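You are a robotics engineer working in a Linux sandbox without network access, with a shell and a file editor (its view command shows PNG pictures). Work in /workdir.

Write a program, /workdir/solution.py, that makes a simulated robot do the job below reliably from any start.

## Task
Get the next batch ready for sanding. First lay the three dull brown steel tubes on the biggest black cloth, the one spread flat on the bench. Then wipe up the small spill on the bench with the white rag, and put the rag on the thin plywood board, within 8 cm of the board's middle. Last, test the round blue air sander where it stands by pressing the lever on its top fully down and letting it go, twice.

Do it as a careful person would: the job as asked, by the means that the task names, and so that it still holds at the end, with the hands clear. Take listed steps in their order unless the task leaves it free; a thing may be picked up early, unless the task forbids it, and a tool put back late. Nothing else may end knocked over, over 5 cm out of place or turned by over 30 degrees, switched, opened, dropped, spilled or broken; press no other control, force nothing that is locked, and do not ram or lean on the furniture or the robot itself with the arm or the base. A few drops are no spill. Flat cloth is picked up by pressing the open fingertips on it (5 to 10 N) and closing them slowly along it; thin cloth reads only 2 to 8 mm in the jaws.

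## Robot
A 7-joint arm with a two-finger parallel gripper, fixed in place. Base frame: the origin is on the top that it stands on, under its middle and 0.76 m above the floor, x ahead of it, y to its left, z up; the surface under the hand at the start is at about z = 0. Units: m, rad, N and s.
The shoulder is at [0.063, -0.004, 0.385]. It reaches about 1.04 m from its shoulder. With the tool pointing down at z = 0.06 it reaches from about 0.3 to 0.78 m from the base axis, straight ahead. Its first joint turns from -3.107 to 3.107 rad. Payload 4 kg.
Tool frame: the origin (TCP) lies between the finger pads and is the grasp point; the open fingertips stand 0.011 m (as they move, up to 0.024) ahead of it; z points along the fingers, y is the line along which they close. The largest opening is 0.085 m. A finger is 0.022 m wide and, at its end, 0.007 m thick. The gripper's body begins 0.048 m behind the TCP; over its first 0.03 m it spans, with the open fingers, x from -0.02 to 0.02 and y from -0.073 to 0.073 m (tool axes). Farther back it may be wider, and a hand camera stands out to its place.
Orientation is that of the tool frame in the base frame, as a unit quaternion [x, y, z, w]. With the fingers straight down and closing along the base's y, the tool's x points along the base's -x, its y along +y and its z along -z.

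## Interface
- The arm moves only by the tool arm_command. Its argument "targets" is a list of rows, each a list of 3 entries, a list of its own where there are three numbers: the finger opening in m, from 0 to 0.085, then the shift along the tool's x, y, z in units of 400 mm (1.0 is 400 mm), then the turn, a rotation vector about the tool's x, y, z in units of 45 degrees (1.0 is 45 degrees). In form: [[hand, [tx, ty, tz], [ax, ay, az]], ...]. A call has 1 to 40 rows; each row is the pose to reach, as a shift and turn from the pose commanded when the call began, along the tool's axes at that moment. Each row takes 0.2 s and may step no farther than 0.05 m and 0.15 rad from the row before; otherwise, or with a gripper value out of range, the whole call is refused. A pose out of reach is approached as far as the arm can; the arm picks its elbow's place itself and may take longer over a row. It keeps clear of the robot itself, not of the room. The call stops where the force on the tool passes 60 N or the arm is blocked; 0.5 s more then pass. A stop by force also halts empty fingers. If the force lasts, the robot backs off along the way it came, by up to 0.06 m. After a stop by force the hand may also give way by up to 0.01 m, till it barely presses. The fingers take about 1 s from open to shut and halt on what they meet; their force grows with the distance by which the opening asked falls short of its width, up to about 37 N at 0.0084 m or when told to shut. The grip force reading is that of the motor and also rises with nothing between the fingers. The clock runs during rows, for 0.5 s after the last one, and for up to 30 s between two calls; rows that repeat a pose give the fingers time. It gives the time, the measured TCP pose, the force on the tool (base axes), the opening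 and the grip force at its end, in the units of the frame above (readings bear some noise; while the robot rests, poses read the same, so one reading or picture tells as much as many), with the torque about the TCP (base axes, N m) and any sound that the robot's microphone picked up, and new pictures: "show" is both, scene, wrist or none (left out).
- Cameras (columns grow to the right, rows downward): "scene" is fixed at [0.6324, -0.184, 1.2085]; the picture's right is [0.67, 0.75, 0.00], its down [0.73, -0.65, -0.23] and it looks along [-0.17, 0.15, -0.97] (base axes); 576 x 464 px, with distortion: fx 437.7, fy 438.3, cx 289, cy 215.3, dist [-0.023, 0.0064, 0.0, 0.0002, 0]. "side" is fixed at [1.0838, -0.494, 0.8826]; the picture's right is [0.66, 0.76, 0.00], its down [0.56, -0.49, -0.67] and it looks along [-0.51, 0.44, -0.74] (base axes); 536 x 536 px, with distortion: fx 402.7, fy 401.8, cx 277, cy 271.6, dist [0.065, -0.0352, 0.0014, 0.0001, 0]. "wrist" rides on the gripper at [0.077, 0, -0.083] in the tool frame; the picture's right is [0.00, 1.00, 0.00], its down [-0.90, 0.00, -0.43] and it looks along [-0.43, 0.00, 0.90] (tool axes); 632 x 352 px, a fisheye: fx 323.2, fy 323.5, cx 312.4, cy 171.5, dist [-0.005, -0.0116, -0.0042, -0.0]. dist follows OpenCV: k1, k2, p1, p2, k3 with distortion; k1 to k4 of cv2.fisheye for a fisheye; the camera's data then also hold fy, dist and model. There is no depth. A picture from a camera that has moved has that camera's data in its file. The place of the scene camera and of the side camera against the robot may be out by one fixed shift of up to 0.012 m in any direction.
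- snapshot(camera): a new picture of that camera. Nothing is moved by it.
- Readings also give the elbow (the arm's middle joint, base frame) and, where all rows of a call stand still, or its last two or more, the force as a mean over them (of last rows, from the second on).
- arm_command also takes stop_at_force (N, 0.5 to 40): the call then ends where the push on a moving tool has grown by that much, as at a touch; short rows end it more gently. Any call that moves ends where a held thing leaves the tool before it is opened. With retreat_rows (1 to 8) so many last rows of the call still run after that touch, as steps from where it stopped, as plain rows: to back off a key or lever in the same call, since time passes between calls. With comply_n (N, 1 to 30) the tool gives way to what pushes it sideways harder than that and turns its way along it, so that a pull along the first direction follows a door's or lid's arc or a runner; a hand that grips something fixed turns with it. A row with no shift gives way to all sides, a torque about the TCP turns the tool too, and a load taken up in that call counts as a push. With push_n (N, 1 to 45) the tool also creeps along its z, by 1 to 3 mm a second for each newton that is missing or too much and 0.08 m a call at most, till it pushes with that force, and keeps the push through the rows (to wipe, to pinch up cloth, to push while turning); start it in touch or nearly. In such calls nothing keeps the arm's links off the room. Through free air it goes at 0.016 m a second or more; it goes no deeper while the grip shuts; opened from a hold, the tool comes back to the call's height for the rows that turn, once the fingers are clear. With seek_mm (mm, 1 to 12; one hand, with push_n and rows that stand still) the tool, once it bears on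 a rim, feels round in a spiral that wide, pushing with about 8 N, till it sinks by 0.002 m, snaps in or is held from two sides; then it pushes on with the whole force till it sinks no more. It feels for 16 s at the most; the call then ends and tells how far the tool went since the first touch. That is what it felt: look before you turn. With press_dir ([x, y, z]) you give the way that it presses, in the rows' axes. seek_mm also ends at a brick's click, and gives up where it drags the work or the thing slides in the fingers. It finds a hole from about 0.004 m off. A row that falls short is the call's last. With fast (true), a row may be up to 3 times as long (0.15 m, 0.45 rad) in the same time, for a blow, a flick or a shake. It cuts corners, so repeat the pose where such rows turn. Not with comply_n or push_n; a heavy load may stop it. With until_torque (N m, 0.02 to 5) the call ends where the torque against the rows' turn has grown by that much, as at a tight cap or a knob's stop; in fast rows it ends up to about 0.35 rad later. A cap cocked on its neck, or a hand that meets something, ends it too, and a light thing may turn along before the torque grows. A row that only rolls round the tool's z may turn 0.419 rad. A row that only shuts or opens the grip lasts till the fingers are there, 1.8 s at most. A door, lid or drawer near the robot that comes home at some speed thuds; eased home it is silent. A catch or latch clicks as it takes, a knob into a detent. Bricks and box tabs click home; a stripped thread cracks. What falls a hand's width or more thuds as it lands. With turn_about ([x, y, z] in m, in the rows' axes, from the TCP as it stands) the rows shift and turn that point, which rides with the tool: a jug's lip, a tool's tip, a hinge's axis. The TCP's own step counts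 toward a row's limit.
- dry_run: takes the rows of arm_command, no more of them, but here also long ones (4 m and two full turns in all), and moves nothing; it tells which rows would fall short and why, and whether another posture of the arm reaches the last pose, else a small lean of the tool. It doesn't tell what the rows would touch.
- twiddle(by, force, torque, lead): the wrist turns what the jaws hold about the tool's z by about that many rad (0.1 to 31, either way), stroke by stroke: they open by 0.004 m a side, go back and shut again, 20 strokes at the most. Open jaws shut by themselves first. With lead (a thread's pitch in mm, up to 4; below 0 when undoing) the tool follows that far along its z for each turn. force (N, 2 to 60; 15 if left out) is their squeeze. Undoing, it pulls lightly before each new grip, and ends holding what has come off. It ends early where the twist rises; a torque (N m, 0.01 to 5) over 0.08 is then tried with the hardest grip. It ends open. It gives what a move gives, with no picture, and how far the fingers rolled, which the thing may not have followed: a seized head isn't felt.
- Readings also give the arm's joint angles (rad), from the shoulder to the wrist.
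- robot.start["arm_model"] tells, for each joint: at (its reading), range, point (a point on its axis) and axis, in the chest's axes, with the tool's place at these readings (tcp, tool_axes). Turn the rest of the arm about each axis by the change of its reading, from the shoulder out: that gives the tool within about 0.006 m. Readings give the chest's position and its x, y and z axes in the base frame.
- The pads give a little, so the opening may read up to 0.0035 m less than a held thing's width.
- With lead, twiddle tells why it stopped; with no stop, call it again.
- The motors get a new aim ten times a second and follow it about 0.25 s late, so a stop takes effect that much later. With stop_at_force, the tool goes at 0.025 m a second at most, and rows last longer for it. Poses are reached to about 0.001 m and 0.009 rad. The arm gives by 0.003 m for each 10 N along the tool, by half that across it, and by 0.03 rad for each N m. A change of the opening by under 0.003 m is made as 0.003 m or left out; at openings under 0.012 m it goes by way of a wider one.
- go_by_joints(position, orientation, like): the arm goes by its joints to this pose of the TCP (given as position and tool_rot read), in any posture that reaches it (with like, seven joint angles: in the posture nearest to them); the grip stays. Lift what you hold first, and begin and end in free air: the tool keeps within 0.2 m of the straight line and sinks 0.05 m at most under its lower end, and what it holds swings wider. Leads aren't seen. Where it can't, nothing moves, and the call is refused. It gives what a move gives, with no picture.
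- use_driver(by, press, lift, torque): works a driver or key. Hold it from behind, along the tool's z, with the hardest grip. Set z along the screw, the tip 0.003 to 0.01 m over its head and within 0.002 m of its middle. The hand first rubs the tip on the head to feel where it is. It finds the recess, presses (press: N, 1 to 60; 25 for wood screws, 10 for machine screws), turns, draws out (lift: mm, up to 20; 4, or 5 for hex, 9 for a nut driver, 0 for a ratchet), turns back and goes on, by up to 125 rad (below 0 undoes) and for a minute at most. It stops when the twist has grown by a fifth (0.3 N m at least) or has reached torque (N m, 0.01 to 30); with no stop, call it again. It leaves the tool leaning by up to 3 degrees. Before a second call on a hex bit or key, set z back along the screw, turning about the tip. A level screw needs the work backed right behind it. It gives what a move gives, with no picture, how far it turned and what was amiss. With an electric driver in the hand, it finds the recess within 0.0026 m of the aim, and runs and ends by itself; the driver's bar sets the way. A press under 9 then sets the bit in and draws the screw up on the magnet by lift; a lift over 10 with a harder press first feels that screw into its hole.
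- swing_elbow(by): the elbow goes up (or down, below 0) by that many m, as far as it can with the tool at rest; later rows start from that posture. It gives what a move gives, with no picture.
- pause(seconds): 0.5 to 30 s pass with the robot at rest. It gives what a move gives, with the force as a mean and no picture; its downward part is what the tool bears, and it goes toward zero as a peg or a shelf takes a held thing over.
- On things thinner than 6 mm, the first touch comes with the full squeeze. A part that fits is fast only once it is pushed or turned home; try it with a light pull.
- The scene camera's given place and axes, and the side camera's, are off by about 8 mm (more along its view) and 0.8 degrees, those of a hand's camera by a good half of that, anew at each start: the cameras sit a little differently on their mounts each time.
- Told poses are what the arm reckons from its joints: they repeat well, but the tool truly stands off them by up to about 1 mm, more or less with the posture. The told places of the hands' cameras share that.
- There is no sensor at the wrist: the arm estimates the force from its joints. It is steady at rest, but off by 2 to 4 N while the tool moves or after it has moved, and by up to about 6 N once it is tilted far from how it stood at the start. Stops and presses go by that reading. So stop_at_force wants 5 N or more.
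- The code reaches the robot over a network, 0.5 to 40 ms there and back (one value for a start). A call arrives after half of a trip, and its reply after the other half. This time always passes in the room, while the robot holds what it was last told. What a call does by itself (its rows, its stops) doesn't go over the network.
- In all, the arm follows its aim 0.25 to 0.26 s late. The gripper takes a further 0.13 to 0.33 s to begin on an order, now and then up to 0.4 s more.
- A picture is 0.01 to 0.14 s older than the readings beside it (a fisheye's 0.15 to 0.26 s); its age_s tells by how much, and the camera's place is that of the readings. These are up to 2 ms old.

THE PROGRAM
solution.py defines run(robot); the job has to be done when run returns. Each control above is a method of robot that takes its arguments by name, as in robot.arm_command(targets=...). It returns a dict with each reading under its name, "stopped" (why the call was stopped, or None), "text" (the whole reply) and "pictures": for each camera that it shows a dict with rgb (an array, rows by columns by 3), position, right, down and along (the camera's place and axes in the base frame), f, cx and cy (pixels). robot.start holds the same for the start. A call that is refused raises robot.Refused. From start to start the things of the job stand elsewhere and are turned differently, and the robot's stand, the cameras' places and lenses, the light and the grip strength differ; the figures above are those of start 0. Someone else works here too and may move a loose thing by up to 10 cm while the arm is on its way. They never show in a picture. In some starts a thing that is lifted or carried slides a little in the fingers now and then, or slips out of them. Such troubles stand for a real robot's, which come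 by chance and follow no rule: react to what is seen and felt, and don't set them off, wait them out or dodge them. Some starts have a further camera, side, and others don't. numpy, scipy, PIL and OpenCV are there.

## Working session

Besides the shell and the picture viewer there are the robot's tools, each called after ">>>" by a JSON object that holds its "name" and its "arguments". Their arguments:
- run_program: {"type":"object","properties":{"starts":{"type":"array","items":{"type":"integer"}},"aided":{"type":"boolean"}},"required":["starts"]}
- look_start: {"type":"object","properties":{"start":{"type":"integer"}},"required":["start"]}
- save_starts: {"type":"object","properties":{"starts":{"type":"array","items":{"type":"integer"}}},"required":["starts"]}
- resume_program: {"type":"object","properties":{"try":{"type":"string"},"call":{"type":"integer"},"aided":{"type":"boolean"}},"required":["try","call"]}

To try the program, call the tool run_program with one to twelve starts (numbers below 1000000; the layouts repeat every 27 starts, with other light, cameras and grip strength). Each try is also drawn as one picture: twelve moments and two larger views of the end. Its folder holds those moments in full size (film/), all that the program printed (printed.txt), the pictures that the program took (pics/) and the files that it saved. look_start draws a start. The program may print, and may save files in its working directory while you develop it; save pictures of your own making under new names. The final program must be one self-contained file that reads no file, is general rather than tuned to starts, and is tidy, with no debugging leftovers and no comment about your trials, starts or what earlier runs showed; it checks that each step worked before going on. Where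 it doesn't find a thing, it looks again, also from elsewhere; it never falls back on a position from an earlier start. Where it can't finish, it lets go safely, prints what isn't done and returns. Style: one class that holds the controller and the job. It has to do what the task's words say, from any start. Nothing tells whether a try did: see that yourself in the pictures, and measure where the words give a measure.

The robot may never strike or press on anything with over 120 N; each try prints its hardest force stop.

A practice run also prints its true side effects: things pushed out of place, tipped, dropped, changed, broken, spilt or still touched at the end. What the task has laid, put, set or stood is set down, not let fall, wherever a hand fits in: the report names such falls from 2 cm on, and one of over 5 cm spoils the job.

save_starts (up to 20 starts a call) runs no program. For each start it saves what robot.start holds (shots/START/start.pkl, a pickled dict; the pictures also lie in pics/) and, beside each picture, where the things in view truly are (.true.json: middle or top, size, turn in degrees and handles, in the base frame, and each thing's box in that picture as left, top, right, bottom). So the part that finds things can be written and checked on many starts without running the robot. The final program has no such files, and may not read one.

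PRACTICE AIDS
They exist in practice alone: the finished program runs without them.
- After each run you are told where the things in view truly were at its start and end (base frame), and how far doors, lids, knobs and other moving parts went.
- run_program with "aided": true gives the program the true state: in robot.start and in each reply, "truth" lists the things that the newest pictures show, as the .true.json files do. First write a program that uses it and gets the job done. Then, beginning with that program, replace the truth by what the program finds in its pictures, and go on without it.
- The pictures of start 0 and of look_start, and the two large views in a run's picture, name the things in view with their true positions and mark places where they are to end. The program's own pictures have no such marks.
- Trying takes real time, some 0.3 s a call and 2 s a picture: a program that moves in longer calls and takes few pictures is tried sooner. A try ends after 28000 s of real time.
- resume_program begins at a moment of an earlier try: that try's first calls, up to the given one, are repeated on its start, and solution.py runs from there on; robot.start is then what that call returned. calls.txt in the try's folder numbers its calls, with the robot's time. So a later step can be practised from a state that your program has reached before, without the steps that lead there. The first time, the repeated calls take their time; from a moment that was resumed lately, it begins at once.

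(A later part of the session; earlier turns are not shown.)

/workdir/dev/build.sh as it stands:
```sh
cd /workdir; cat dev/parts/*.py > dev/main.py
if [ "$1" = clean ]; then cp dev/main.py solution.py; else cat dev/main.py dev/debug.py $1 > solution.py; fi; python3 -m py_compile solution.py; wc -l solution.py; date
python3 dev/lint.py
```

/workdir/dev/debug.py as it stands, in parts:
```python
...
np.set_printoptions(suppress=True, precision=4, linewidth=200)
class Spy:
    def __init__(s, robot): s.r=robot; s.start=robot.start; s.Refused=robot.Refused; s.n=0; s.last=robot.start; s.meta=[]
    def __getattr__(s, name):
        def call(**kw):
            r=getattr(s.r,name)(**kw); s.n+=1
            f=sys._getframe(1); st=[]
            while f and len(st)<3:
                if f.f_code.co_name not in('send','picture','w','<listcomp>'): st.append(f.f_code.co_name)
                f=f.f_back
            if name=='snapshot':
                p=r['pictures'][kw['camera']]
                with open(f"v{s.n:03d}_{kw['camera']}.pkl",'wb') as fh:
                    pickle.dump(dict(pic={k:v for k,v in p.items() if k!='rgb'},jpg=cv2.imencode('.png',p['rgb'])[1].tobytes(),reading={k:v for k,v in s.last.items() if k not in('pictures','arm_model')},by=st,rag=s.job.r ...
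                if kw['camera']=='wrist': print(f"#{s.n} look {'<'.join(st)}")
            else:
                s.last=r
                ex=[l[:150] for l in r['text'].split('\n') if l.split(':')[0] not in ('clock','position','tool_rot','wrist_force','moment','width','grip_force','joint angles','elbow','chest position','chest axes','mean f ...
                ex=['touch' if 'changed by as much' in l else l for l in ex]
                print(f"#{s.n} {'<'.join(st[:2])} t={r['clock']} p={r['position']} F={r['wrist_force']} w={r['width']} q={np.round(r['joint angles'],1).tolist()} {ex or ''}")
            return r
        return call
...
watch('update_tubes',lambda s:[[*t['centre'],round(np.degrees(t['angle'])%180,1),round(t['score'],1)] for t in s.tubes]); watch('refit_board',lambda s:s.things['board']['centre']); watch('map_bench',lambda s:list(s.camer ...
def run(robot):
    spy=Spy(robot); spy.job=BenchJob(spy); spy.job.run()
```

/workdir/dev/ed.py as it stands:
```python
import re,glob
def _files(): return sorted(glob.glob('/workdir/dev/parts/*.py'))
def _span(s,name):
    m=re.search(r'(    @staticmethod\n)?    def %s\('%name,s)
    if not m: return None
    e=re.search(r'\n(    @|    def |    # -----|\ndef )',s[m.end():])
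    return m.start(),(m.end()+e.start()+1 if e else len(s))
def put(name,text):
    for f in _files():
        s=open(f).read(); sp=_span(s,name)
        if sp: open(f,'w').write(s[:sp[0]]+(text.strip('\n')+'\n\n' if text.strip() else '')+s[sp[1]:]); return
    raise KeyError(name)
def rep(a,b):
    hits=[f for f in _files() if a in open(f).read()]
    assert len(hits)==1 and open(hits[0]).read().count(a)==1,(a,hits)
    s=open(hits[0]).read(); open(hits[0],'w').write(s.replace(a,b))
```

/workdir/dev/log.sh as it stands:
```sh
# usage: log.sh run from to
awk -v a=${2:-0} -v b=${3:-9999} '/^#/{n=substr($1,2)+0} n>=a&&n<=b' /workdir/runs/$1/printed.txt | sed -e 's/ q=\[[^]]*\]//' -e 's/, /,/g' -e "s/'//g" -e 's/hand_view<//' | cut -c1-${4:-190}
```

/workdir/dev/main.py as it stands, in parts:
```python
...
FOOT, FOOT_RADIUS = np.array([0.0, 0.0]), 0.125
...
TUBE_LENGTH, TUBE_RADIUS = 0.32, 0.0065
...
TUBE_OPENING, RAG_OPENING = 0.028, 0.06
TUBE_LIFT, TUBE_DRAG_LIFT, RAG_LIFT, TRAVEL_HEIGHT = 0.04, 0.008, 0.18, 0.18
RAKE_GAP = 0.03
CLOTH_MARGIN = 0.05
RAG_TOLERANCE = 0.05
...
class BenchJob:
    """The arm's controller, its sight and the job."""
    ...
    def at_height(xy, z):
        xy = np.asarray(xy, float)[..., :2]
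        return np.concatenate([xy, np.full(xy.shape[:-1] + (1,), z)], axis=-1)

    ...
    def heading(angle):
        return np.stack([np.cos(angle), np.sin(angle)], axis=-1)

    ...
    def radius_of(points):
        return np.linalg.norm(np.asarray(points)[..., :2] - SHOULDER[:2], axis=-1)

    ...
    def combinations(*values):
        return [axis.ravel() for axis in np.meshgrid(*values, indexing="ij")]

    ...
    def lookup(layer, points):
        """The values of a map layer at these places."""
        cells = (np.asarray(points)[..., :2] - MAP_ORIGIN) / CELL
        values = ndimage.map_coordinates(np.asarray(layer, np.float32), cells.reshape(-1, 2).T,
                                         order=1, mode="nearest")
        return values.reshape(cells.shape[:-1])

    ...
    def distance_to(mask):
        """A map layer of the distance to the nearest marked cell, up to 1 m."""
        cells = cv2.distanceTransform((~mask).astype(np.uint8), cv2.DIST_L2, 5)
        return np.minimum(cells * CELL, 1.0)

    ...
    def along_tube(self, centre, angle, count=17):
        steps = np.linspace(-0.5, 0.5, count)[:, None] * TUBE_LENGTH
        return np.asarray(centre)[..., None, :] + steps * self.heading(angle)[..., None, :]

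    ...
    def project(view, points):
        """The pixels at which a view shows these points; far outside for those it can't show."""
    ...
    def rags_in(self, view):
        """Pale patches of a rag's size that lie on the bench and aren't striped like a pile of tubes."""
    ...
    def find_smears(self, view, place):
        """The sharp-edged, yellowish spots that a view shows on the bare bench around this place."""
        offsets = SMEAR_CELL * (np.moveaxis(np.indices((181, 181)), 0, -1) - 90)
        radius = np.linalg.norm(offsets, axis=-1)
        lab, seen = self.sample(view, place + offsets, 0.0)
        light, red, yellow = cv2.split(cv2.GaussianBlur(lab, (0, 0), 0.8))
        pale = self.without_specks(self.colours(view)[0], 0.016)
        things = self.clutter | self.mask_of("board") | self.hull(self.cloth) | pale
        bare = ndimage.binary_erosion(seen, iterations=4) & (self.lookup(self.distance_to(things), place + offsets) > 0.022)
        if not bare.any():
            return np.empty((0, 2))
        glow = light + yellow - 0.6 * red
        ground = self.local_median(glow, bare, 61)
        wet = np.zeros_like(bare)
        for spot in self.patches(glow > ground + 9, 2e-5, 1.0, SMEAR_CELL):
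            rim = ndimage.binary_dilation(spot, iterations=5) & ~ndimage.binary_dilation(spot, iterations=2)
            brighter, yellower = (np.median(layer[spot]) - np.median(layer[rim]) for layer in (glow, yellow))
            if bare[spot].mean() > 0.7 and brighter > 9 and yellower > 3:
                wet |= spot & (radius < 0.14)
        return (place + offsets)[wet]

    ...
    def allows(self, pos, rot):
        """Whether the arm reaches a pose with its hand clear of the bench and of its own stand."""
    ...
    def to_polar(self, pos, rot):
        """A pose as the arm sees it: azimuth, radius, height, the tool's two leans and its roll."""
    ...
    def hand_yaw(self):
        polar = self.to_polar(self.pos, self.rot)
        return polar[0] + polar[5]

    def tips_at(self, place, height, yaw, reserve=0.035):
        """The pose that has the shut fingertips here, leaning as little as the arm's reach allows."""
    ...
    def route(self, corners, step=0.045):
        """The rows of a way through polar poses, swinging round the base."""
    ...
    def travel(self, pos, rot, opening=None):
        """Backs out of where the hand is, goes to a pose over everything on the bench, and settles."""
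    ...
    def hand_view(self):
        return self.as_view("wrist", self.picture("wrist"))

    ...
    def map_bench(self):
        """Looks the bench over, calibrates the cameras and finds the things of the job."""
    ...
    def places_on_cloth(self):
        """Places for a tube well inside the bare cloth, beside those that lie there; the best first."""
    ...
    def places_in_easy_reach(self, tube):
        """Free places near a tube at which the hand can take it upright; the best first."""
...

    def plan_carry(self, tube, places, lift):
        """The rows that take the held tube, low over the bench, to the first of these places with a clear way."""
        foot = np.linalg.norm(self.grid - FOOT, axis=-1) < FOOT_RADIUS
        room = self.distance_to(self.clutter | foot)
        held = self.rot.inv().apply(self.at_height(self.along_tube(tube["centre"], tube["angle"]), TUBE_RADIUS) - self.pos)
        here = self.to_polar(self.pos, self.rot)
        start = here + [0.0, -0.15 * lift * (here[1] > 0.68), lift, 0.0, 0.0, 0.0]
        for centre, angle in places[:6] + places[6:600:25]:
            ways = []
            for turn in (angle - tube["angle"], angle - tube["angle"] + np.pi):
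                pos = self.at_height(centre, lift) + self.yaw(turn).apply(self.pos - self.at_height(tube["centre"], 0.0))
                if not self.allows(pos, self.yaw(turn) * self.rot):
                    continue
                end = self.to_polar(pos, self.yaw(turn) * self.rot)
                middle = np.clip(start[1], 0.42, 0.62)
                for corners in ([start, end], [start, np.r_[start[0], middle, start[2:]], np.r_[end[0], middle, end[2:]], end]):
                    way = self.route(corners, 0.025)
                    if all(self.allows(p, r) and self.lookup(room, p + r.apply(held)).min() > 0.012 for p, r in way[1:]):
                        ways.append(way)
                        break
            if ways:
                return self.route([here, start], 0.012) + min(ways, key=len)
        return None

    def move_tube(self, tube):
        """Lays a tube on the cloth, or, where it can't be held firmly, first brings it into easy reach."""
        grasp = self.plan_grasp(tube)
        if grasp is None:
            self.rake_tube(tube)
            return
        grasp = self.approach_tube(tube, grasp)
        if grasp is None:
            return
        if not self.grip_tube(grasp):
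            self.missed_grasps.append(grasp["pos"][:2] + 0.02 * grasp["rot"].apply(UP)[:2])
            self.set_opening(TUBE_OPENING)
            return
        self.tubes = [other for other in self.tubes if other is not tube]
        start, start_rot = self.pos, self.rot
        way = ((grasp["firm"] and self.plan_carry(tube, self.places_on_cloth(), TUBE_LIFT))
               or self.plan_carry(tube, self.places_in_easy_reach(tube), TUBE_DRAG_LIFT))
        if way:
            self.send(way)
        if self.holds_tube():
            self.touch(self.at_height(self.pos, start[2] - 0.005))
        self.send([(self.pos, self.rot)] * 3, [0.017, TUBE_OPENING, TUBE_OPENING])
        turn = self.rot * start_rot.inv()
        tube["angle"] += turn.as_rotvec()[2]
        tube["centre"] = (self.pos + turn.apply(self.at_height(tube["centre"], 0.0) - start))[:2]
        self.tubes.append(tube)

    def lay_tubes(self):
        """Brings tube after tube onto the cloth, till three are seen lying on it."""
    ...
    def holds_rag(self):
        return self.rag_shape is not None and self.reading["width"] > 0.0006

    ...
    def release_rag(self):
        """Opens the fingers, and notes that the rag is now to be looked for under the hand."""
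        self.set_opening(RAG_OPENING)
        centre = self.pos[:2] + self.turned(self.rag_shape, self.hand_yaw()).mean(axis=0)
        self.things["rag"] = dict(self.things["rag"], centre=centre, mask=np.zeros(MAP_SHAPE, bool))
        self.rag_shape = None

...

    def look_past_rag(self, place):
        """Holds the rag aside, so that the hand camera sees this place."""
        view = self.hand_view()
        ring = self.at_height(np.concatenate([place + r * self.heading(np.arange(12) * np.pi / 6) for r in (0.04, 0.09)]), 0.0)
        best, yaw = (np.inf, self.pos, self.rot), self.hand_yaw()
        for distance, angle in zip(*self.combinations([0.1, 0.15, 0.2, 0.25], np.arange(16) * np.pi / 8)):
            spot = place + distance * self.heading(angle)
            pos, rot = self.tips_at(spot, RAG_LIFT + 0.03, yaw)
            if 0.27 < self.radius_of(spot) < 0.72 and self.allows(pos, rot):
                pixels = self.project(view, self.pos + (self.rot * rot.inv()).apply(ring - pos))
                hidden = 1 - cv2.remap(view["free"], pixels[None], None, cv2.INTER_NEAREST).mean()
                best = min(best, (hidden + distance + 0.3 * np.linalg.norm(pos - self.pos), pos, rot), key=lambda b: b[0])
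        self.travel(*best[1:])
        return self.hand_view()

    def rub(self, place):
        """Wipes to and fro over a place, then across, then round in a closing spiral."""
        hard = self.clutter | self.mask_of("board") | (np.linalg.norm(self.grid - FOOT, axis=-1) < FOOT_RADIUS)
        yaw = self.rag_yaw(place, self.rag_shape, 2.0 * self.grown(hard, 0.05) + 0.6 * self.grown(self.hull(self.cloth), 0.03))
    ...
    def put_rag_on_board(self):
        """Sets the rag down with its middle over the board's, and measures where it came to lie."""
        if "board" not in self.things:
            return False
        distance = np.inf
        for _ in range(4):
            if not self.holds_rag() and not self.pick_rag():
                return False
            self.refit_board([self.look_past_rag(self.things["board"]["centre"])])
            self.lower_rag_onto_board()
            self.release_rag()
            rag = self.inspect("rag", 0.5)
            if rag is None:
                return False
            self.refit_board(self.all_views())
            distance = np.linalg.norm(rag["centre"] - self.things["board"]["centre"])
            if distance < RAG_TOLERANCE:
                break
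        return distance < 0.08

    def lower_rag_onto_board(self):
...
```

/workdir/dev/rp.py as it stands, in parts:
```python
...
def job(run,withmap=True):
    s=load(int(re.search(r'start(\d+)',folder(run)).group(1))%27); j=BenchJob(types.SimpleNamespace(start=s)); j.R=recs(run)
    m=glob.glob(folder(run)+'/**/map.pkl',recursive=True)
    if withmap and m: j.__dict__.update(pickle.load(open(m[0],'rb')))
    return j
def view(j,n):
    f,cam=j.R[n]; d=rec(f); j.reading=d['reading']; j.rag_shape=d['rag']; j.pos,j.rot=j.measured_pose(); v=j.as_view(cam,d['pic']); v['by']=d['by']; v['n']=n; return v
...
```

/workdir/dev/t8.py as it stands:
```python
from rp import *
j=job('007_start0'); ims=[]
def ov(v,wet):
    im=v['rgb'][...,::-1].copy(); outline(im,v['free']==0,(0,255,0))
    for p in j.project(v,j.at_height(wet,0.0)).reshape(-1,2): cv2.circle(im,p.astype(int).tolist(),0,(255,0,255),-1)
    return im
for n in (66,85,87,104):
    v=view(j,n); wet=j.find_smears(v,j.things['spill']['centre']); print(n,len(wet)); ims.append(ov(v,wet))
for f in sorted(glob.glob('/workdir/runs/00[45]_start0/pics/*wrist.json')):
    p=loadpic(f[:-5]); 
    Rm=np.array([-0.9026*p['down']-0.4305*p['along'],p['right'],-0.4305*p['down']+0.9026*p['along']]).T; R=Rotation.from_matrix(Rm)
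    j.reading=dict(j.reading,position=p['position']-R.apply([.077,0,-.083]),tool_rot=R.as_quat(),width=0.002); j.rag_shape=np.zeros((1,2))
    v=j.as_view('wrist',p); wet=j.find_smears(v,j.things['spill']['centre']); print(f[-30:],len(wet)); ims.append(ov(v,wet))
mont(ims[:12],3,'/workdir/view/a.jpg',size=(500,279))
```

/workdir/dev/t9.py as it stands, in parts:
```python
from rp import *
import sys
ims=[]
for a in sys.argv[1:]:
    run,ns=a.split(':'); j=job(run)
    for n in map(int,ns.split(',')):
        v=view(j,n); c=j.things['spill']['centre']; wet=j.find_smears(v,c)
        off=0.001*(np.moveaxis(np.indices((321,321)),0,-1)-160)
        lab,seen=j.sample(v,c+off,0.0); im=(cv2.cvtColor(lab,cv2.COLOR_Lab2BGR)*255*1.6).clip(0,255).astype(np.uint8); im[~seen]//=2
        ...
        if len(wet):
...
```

```bash
cd /workdir/dev && cat > /tmp/e1.py <<'E'
from ed import *
rep('''            if bare[spot].mean() > 0.7 and brighter > 9 and yellower > 3:
                wet |= spot & (radius < 0.14)
''','''            if (bare & (radius < 0.13))[spot].mean() > 0.7 and brighter > 9 and yellower > 3:
                wet |= spot
''')
E
PYTHONPATH=. python3 /tmp/e1.py && bash build.sh && python3 t9.py 010_start2:56,87,117,163,225 010_start9:99,116 010_start11:104 010_start5:87,117 && python3 t8.py | grep -v " 0$"; cat > t10.py <<'E'
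from rp import *
import sys
# rag sightings in all views of runs
for run in sys.argv[1:]:
    j=job(run); print(run)
    for n in j.R:
        v=view(j,n)
        if j.rag_shape is not None or not any(b in ('survey','inspect','put_rag_on_board') for b in v['by']): continue
        print(' ',n,v['name'],[(*r['centre'].round(2).tolist(),round(r['area'],3),round(float(r['score']),2)) for r in j.rags_in(v)])
E
python3 t10.py 010_start2 010_start5 | cut -c1-200
```

```text
1401 solution.py
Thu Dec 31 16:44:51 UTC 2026
UNDEFINED run {'refusal'}

010_start2 56 871 [63.4 20.7 42.1] [42.4 10.6 10.1]
66 869
005_start0/pics/034_wrist.json 690
005_start0/pics/047_wrist.json 66
010_start2
  2 scene [(0.49, -0.28, np.float64(0.043), 0.84), (0.72, 0.79, np.float64(0.017), 0.09)]
  3 wrist []
  4 side [(0.47, -0.28, np.float64(0.044), 0.69)]
  6 scene [(0.49, -0.28, np.float64(0.043), 0.84), (0.72, 0.79, np.float64(0.013), 0.04)]
  7 wrist [(0.46, -0.18, np.float64(0.008), 0.06), (0.56, -0.34, np.float64(0.012), 0.11), (0.83, 0.73, np.float64(0.017), 0.24)]
  8 side [(0.47, -0.28, np.float64(0.044), 0.69)]
  10 scene [(0.49, -0.28, np.float64(0.043), 0.84), (0.72, 0.79, np.float64(0.019), 0.1)]
  11 wrist [(0.49, -0.29, np.float64(0.042), 1.34)]
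  12 side [(0.47, -0.28, np.float64(0.044), 0.69)]
  56 wrist [(0.5, -0.29, np.float64(0.032), 0.57)]
  58 wrist [(0.5, -0.29, np.float64(0.033), 0.16)]
  60 wrist [(0.48, -0.29, np.float64(0.043), 1.69)]
  70 wrist [(0.54, -0.25, np.float64(0.036), 1.69)]
  99 wrist [(0.43, 0.18, np.float64(0.012), 0.57)]
  100 scene [(0.46, 0.19, np.float64(0.015), 0.23), (0.72, 0.78, np.float64(0.015), 0.12)]
  101 wrist [(0.43, 0.18, np.float64(0.012), 0.56)]
  102 side [(0.45, 0.17, np.float64(0.014), 0.46)]
  104 wrist [(0.43, 0.18, np.float64(0.012), 0.52)]
  105 scene [(0.46, 0.19, np.float64(0.016), 0.41), (0.72, 0.79, np.float64(0.015), 0.1)]
  106 wrist [(0.43, 0.18, np.float64(0.012), 0.56)]
  107 side [(0.45, 0.17, np.float64(0.015), 0.46)]
  109 wrist [(0.43, 0.18, np.float64(0.012), 0.55)]
  110 scene [(0.46, 0.19, np.float64(0.016), 0.41), (0.72, 0.78, np.float64(0.016), 0.1)]
  111 wrist [(0.43, 0.18, np.float64(0.012), 0.55)]
  112 side [(0.45, 0.17, np.float64(0.015), 0.46)]
  113 scene [(0.46, 0.19, np.float64(0.016), 0.41), (0.72, 0.79, np.float64(0.015), 0.1)]
  114 wrist [(0.43, 0.18, np.float64(0.012), 0.58)]
  115 side [(0.45, 0.17, np.float64(0.015), 0.46)]
  119 wrist [(0.43, 0.18, np.float64(0.012), 0.58)]
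  120 scene [(0.46, 0.19, np.float64(0.016), 0.31), (0.72, 0.78, np.float64(0.016), 0.12)]
  121 wrist [(0.43, 0.18, np.float64(0.012), 0.58)]
  122 side [(0.45, 0.17, np.float64(0.015), 0.48)]
  124 wrist [(0.44, 0.18, np.float64(0.014), 0.77)]
  153 wrist [(0.47, 0.16, np.float64(0.013), 0.64)]
  154 scene [(0.48, 0.17, np.float64(0.015), 0.38), (0.72, 0.79, np.float64(0.015), 0.1)]
  155 wrist [(0.47, 0.16, np.float64(0.013), 0.63)]
  156 side [(0.48, 0.15, np.float64(0.016), 0.5)]
  158 wrist [(0.48, 0.16, np.float64(0.015), 0.77)]
  159 scene [(0.48, 0.17, np.float64(0.015), 0.24), (0.72, 0.79, np.float64(0.014), 0.1)]
  160 wrist [(0.48, 0.16, np.float64(0.014), 0.76)]
  161 side [(0.48, 0.15, np.float64(0.016), 0.5)]
  165 wrist [(0.47, 0.16, np.float64(0.013), 0.65)]
  166 scene [(0.48, 0.17, np.float64(0.015), 0.24), (0.72, 0.78, np.float64(0.016), 0.11)]
  167 wrist [(0.47, 0.16, np.float64(0.013), 0.67)]
  168 side [(0.48, 0.15, np.float64(0.016), 0.49)]
  170 wrist [(0.47, 0.16, np.float64(0.013), 0.66)]
  171 scene [(0.48, 0.17, np.float64(0.015), 0.2), (0.72, 0.78, np.float64(0.016), 0.11)]
  172 wrist [(0.47, 0.16, np.float64(0.013), 0.67)]
  173 side [(0.48, 0.15, np.float64(0.016), 0.5)]
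  175 wrist [(0.47, 0.16, np.float64(0.013), 0.67)]
  176 scene [(0.48, 0.17, np.float64(0.015), 0.2), (0.72, 0.78, np.float64(0.016), 0.11)]
  177 wrist [(0.47, 0.16, np.float64(0.013), 0.69)]
  178 side [(0.48, 0.15, np.float64(0.016), 0.5)]
  207 wrist [(0.47, 0.16, np.float64(0.011), 0.52)]
  208 scene [(0.48, 0.17, np.float64(0.015), 0.26), (0.72, 0.78, np.float64(0.015), 0.1)]
  209 wrist [(0.47, 0.16, np.float64(0.011), 0.52)]
  210 side [(0.48, 0.15, np.float64(0.014), 0.43)]
  212 wrist [(0.47, 0.16, np.float64(0.011), 0.52)]
  213 scene [(0.48, 0.17, np.float64(0.014), 0.21), (0.72, 0.78, np.float64(0.016), 0.11)]
  214 wrist [(0.47, 0.16, np.float64(0.012), 0.55)]
  215 side [(0.48, 0.15, np.float64(0.014), 0.43)]
  217 wrist [(0.47, 0.16, np.float64(0.012), 0.55)]
  218 scene [(0.48, 0.17, np.float64(0.014), 0.21), (0.72, 0.79, np.float64(0.015), 0.11)]
  219 wrist [(0.47, 0.16, np.float64(0.012), 0.54)]
  220 side [(0.48, 0.15, np.float64(0.014), 0.43)]
  221 scene [(0.48, 0.17, np.float64(0.014), 0.21), (0.72, 0.79, np.float64(0.015), 0.1)]
  222 wrist [(0.47, 0.16, np.float64(0.012), 0.54)]
  223 side [(0.48, 0.15, np.float64(0.014), 0.43)]
  231 wrist []
  232 scene [(0.72, 0.79, np.float64(0.016), 0.09)]
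  233 wrist []
  234 side [(0.47, 0.15, np.float64(0.012), 0.35)]
  236 wrist []
010_start5
  2 scene [(0.4, 0.16, np.float64(0.043), 0.96)]
  3 wrist [(0.4, 0.17, np.float64(0.033), 0.37)]
  4 side [(0.07, -0.74, np.float64(0.024), 0.04), (0.41, 0.16, np.float64(0.042), 0.97), (1.07, -0.75, np.float64(0.014), 0.09)]
  6 scene []
  7 wrist [(0.42, 0.13, np.float64(0.027), 0.21)]
  8 side [(0.07, -0.74, np.float64(0.024), 0.05), (0.41, 0.16, np.float64(0.042), 0.97), (1.1, -0.74, np.float64(0.008), 0.02)]
  10 scene [(0.4, 0.16, np.float64(0.043), 0.96)]
  11 wrist []
  12 side [(0.07, -0.74, np.float64(0.024), 0.04), (0.41, 0.16, np.float64(0.042), 0.97), (1.08, -0.74, np.float64(0.012), 0.08)]
  56 wrist [(0.43, 0.16, np.float64(0.033), 0.88)]
  58 wrist []
  60 wrist [(0.4, 0.16, np.float64(0.042), 1.64)]
  70 wrist [(0.37, 0.09, np.float64(0.04), 1.62)]
  99 wrist [(0.67, -0.23, np.float64(0.014), 0.71)]
  100 scene []
  101 wrist [(0.67, -0.23, np.float64(0.014), 0.72)]
  102 side [(0.07, -0.74, np.float64(0.024), 0.05), (0.66, -0.26, np.float64(0.016), 0.42), (1.1, -0.74, np.float64(0.008), 0.03)]
  104 wrist [(0.67, -0.23, np.float64(0.012), 0.52)]
  105 scene []
  106 wrist [(0.67, -0.23, np.float64(0.013), 0.67)]
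  107 side [(0.07, -0.74, np.float64(0.024), 0.05), (0.66, -0.26, np.float64(0.016), 0.43), (1.1, -0.74, np.float64(0.008), 0.03)]
  109 wrist [(0.67, -0.23, np.float64(0.014), 0.67)]
  110 scene []
  111 wrist [(0.66, -0.23, np.float64(0.015), 0.76)]
  112 side [(0.07, -0.74, np.float64(0.024), 0.05), (0.66, -0.26, np.float64(0.016), 0.42), (1.1, -0.74, np.float64(0.008), 0.02)]
  113 scene []
  114 wrist [(0.66, -0.23, np.float64(0.014), 0.74)]
  115 side [(0.07, -0.74, np.float64(0.024), 0.05), (0.66, -0.26, np.float64(0.017), 0.44), (1.1, -0.74, np.float64(0.008), 0.02)]
  123 wrist []
```

View /workdir/runs/010_start9/film.png

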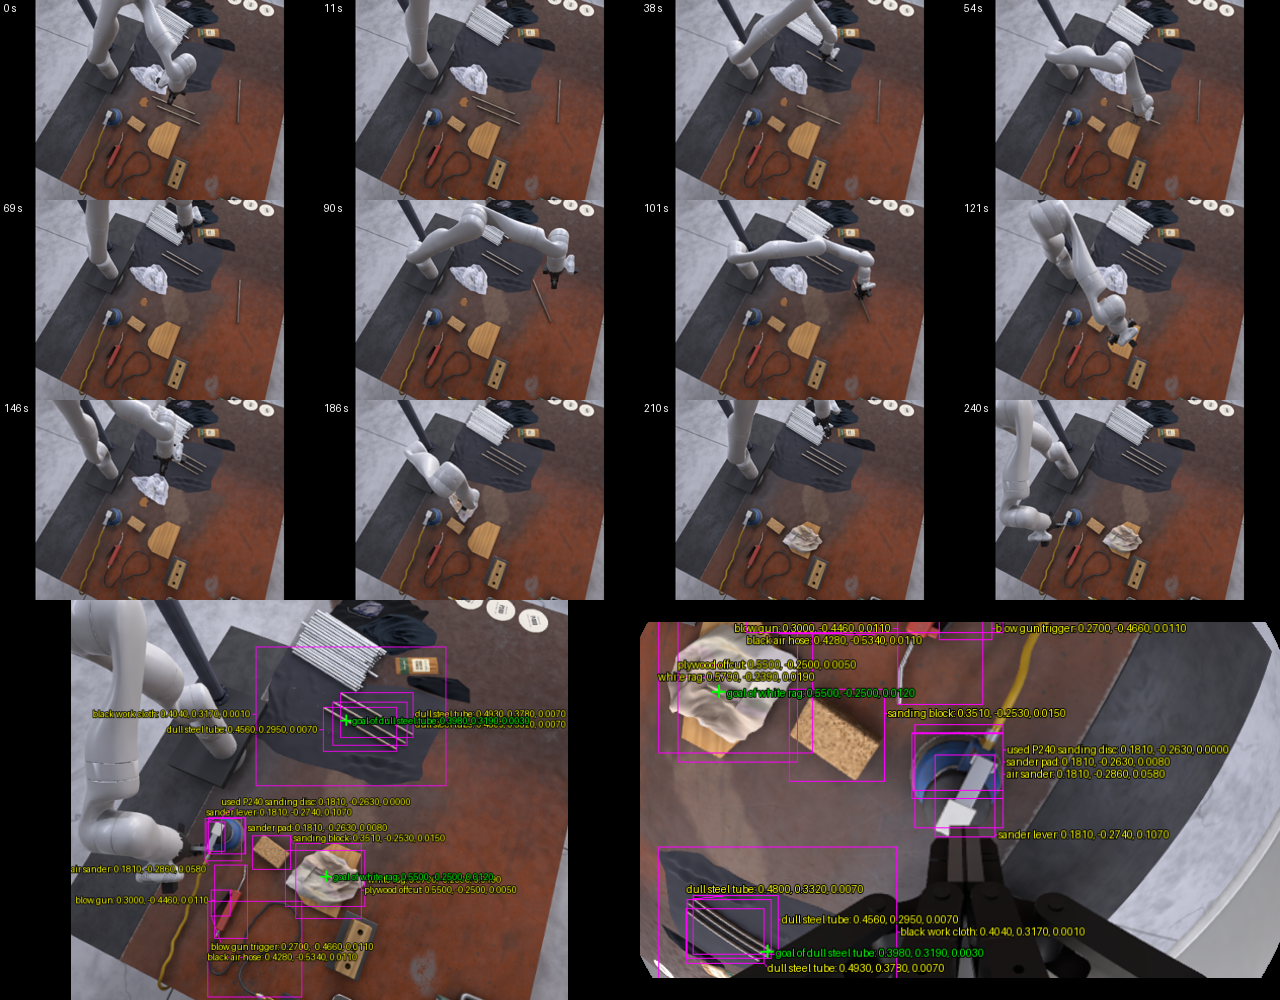

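```bash
cd /workdir/dev && cat > /tmp/e1.py <<'E'
from ed import *
put('plan_carry','''
    def plan_carry(self, tube, places, lift):
        """The rows that take the held tube, so high over the bench, to the first of these places with a clear way."""
        foot = np.linalg.norm(self.grid - FOOT, axis=-1) < FOOT_RADIUS
        room = self.distance_to(foot | (self.clutter & (lift < TUBE_HIGH_LIFT)))
        points = self.at_height(self.along_tube(tube["centre"], tube["angle"]), TUBE_RADIUS)
        held, margin = self.rot.inv().apply(points - self.pos), np.clip(self.lookup(room, points).min() - 0.002, 0.001, 0.012)
        here = self.to_polar(self.pos, self.rot)
        start = here + [0.0, -0.15 * lift * (here[1] > 0.68), lift, 0.0, 0.0, 0.0]
        for centre, angle in places[:6] + places[6:600:25]:
            ways = []
            for turn in (angle - tube["angle"], angle - tube["angle"] + np.pi):
                pos = self.at_height(centre, lift) + self.yaw(turn).apply(self.pos - self.at_height(tube["centre"], 0.0))
                if not self.allows(pos, self.yaw(turn) * self.rot):
                    continue
                end = self.to_polar(pos, self.yaw(turn) * self.rot)
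                middle = np.clip(start[1], 0.42, 0.62)
                for corners in ([start, end], [start, np.r_[start[0], middle, start[2:]], np.r_[end[0], middle, end[2:]], end]):
                    way = self.route(corners, 0.025)
                    if all(self.lookup(room, p + r.apply(held)).min() > margin and self.allows(p, r) for p, r in way[1:]):
                        ways.append(way)
                        break
            if ways:
                return self.route([here, start], 0.012) + min(ways, key=len)
        return None
''')
rep('''        way = ((grasp["firm"] and self.plan_carry(tube, self.places_on_cloth(), TUBE_LIFT))
               or self.plan_carry(tube, self.places_in_easy_reach(tube), TUBE_DRAG_LIFT))
''','''        places = self.places_on_cloth() if grasp["firm"] else []
        way = (self.plan_carry(tube, places, TUBE_LIFT) or self.plan_carry(tube, places, TUBE_HIGH_LIFT)
               or self.plan_carry(tube, self.places_in_easy_reach(tube), TUBE_DRAG_LIFT))
''')
rep('''TUBE_LIFT, TUBE_DRAG_LIFT, RAG_LIFT, TRAVEL_HEIGHT = 0.04, 0.008, 0.18, 0.18
''','''TUBE_DRAG_LIFT, TUBE_LIFT, TUBE_HIGH_LIFT = 0.008, 0.04, 0.14
RAG_LIFT, TRAVEL_HEIGHT = 0.18, 0.18
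''')
put('look_past_rag','''
    def look_past_rag(self, place):
        """Holds the rag aside, over bare bench, so that the hand camera sees this place."""
        view = self.hand_view()
        ring = self.at_height(np.concatenate([place + r * self.heading(np.arange(12) * np.pi / 6) for r in (0.04, 0.09)]), 0.0)
        room = self.distance_to(self.clutter | self.cloth)
        best, yaw = (np.inf, self.pos, self.rot), self.hand_yaw()
        for distance, angle in zip(*self.combinations([0.1, 0.15, 0.2, 0.25], np.arange(16) * np.pi / 8)):
            spot = place + distance * self.heading(angle)
            pos, rot = self.tips_at(spot, RAG_LIFT + 0.03, yaw)
            if 0.27 < self.radius_of(spot) < 0.72 and self.allows(pos, rot):
                pixels = self.project(view, self.pos + (self.rot * rot.inv()).apply(ring - pos))
                hidden = 1 - cv2.remap(view["free"], pixels[None], None, cv2.INTER_NEAREST).mean()
                cost = hidden + distance + 0.3 * np.linalg.norm(pos - self.pos) + 4 * max(0.12 - self.lookup(room, spot), 0)
                best = min(best, (cost, pos, rot), key=lambda option: option[0])
        self.travel(*best[1:])
        return self.hand_view()
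''')
rep('''            self.lower_rag_onto_board()
            self.release_rag()
''','''            self.lower_rag_onto_board()
            set_down = self.holds_rag()
            self.release_rag()
''')
rep('''            if distance < RAG_TOLERANCE:
''','''            if set_down and distance < RAG_TOLERANCE:
''')
s=open('debug.py').read()
s=s.replace('''class Spy:
''','''_say=print
def print(*a,**k):
    with open('log.txt','a') as fh: _say(*a,file=fh)
    if str(a[0])[:1] not in '# ': _say(*a)
class Spy:
    known={}
    def truth(s,r):
        for t in r.get('truth') or []:
            try:
                name=t['name']; p=np.array(t.get('middle',t.get('top')))
                if 'sanded' in name or 'disc' in name: continue
                old=s.known.setdefault(name,[])
                if all(np.linalg.norm(p-q)>0.006 for q in old):
                    old.append(p)
                    if len(old)>1 or 'tube' in name: print('   TRUTH',name,p.round(3).tolist(),t.get('turn'))
            except Exception as e: print('   TRUTH?',e,t); break
''')
s=s.replace("s.n+=1\n","s.n+=1; s.truth(r)\n")
open('debug.py','w').write(s)
open('x_tubes.py','w').write('''
def run(robot):
    spy=Spy(robot); j=spy.job=BenchJob(spy); j.map_bench(); print('tubes',j.lay_tubes())
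''')
open('log.sh','w').write(open('log.sh').read() if False else '''# usage: log.sh run from to
f=$(find /workdir/runs/$1 -name log.txt | head -1); f=${f:-/workdir/runs/$1/printed.txt}
awk -v a=${2:-0} -v b=${3:-9999} '/^#/{n=substr($1,2)+0} n>=a&&n<=b' $f | sed -e 's/ q=\\[[^]]*\\]//' -e 's/, /,/g' -e "s/'//g" -e 's/hand_view<//' | cut -c1-${4:-190}
''')
E
PYTHONPATH=. python3 /tmp/e1.py && head -c 700 /workdir/shots/0/pics/*scene.true.json; bash build.sh dev/x_tubes.py
```

```text
{"time_s": 0.0, "things": [{"name": "dull steel tube", "centre": [0.922, 0.215, 0.006], "size": [0.32, 0.013, 0.013], "yaw": 129.0, "tilt": 0, "foot_top_z": [0.0, 0.013], "box": [461, 242, 473, 361]}, {"name": "black work cloth", "centre": [0.404, 0.318, 0.001], "corners": [[0.733, 0.19, 0.001], [0.725, 0.548, 0.001], [0.051, 0.54, 0.001], [0.105, 0.115, 0.001]], "top_z": 0.013, "own_corners": [[0.051, 0.54, 0.001], [0.105, 0.115, 0.001], [0.733, 0.19, 0.001], [0.725, 0.548, 0.001]], "lies_open": 1.0, "box": [243, 26, 493, 255]}, {"name": "dull steel tube", "centre": [0.518, -0.081, 0.006], "size": [0.32, 0.013, 0.013], "yaw": -87.0, "tilt": 0, "foot_top_z": [0.0, 0.013], "box": [244, 222, 31425 solution.py
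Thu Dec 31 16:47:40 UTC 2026
UNDEFINED run {'refusal'}
```

```bash
cd /workdir/dev && sed -i "s/t.get('middle',t.get('top'))/t.get('centre',t.get('top'))/; s/t.get('turn'))/t.get('yaw'))/" debug.py && bash build.sh dev/x_tubes.py
```

```text
1425 solution.py
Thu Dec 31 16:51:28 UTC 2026
UNDEFINED run {'refusal'}
```

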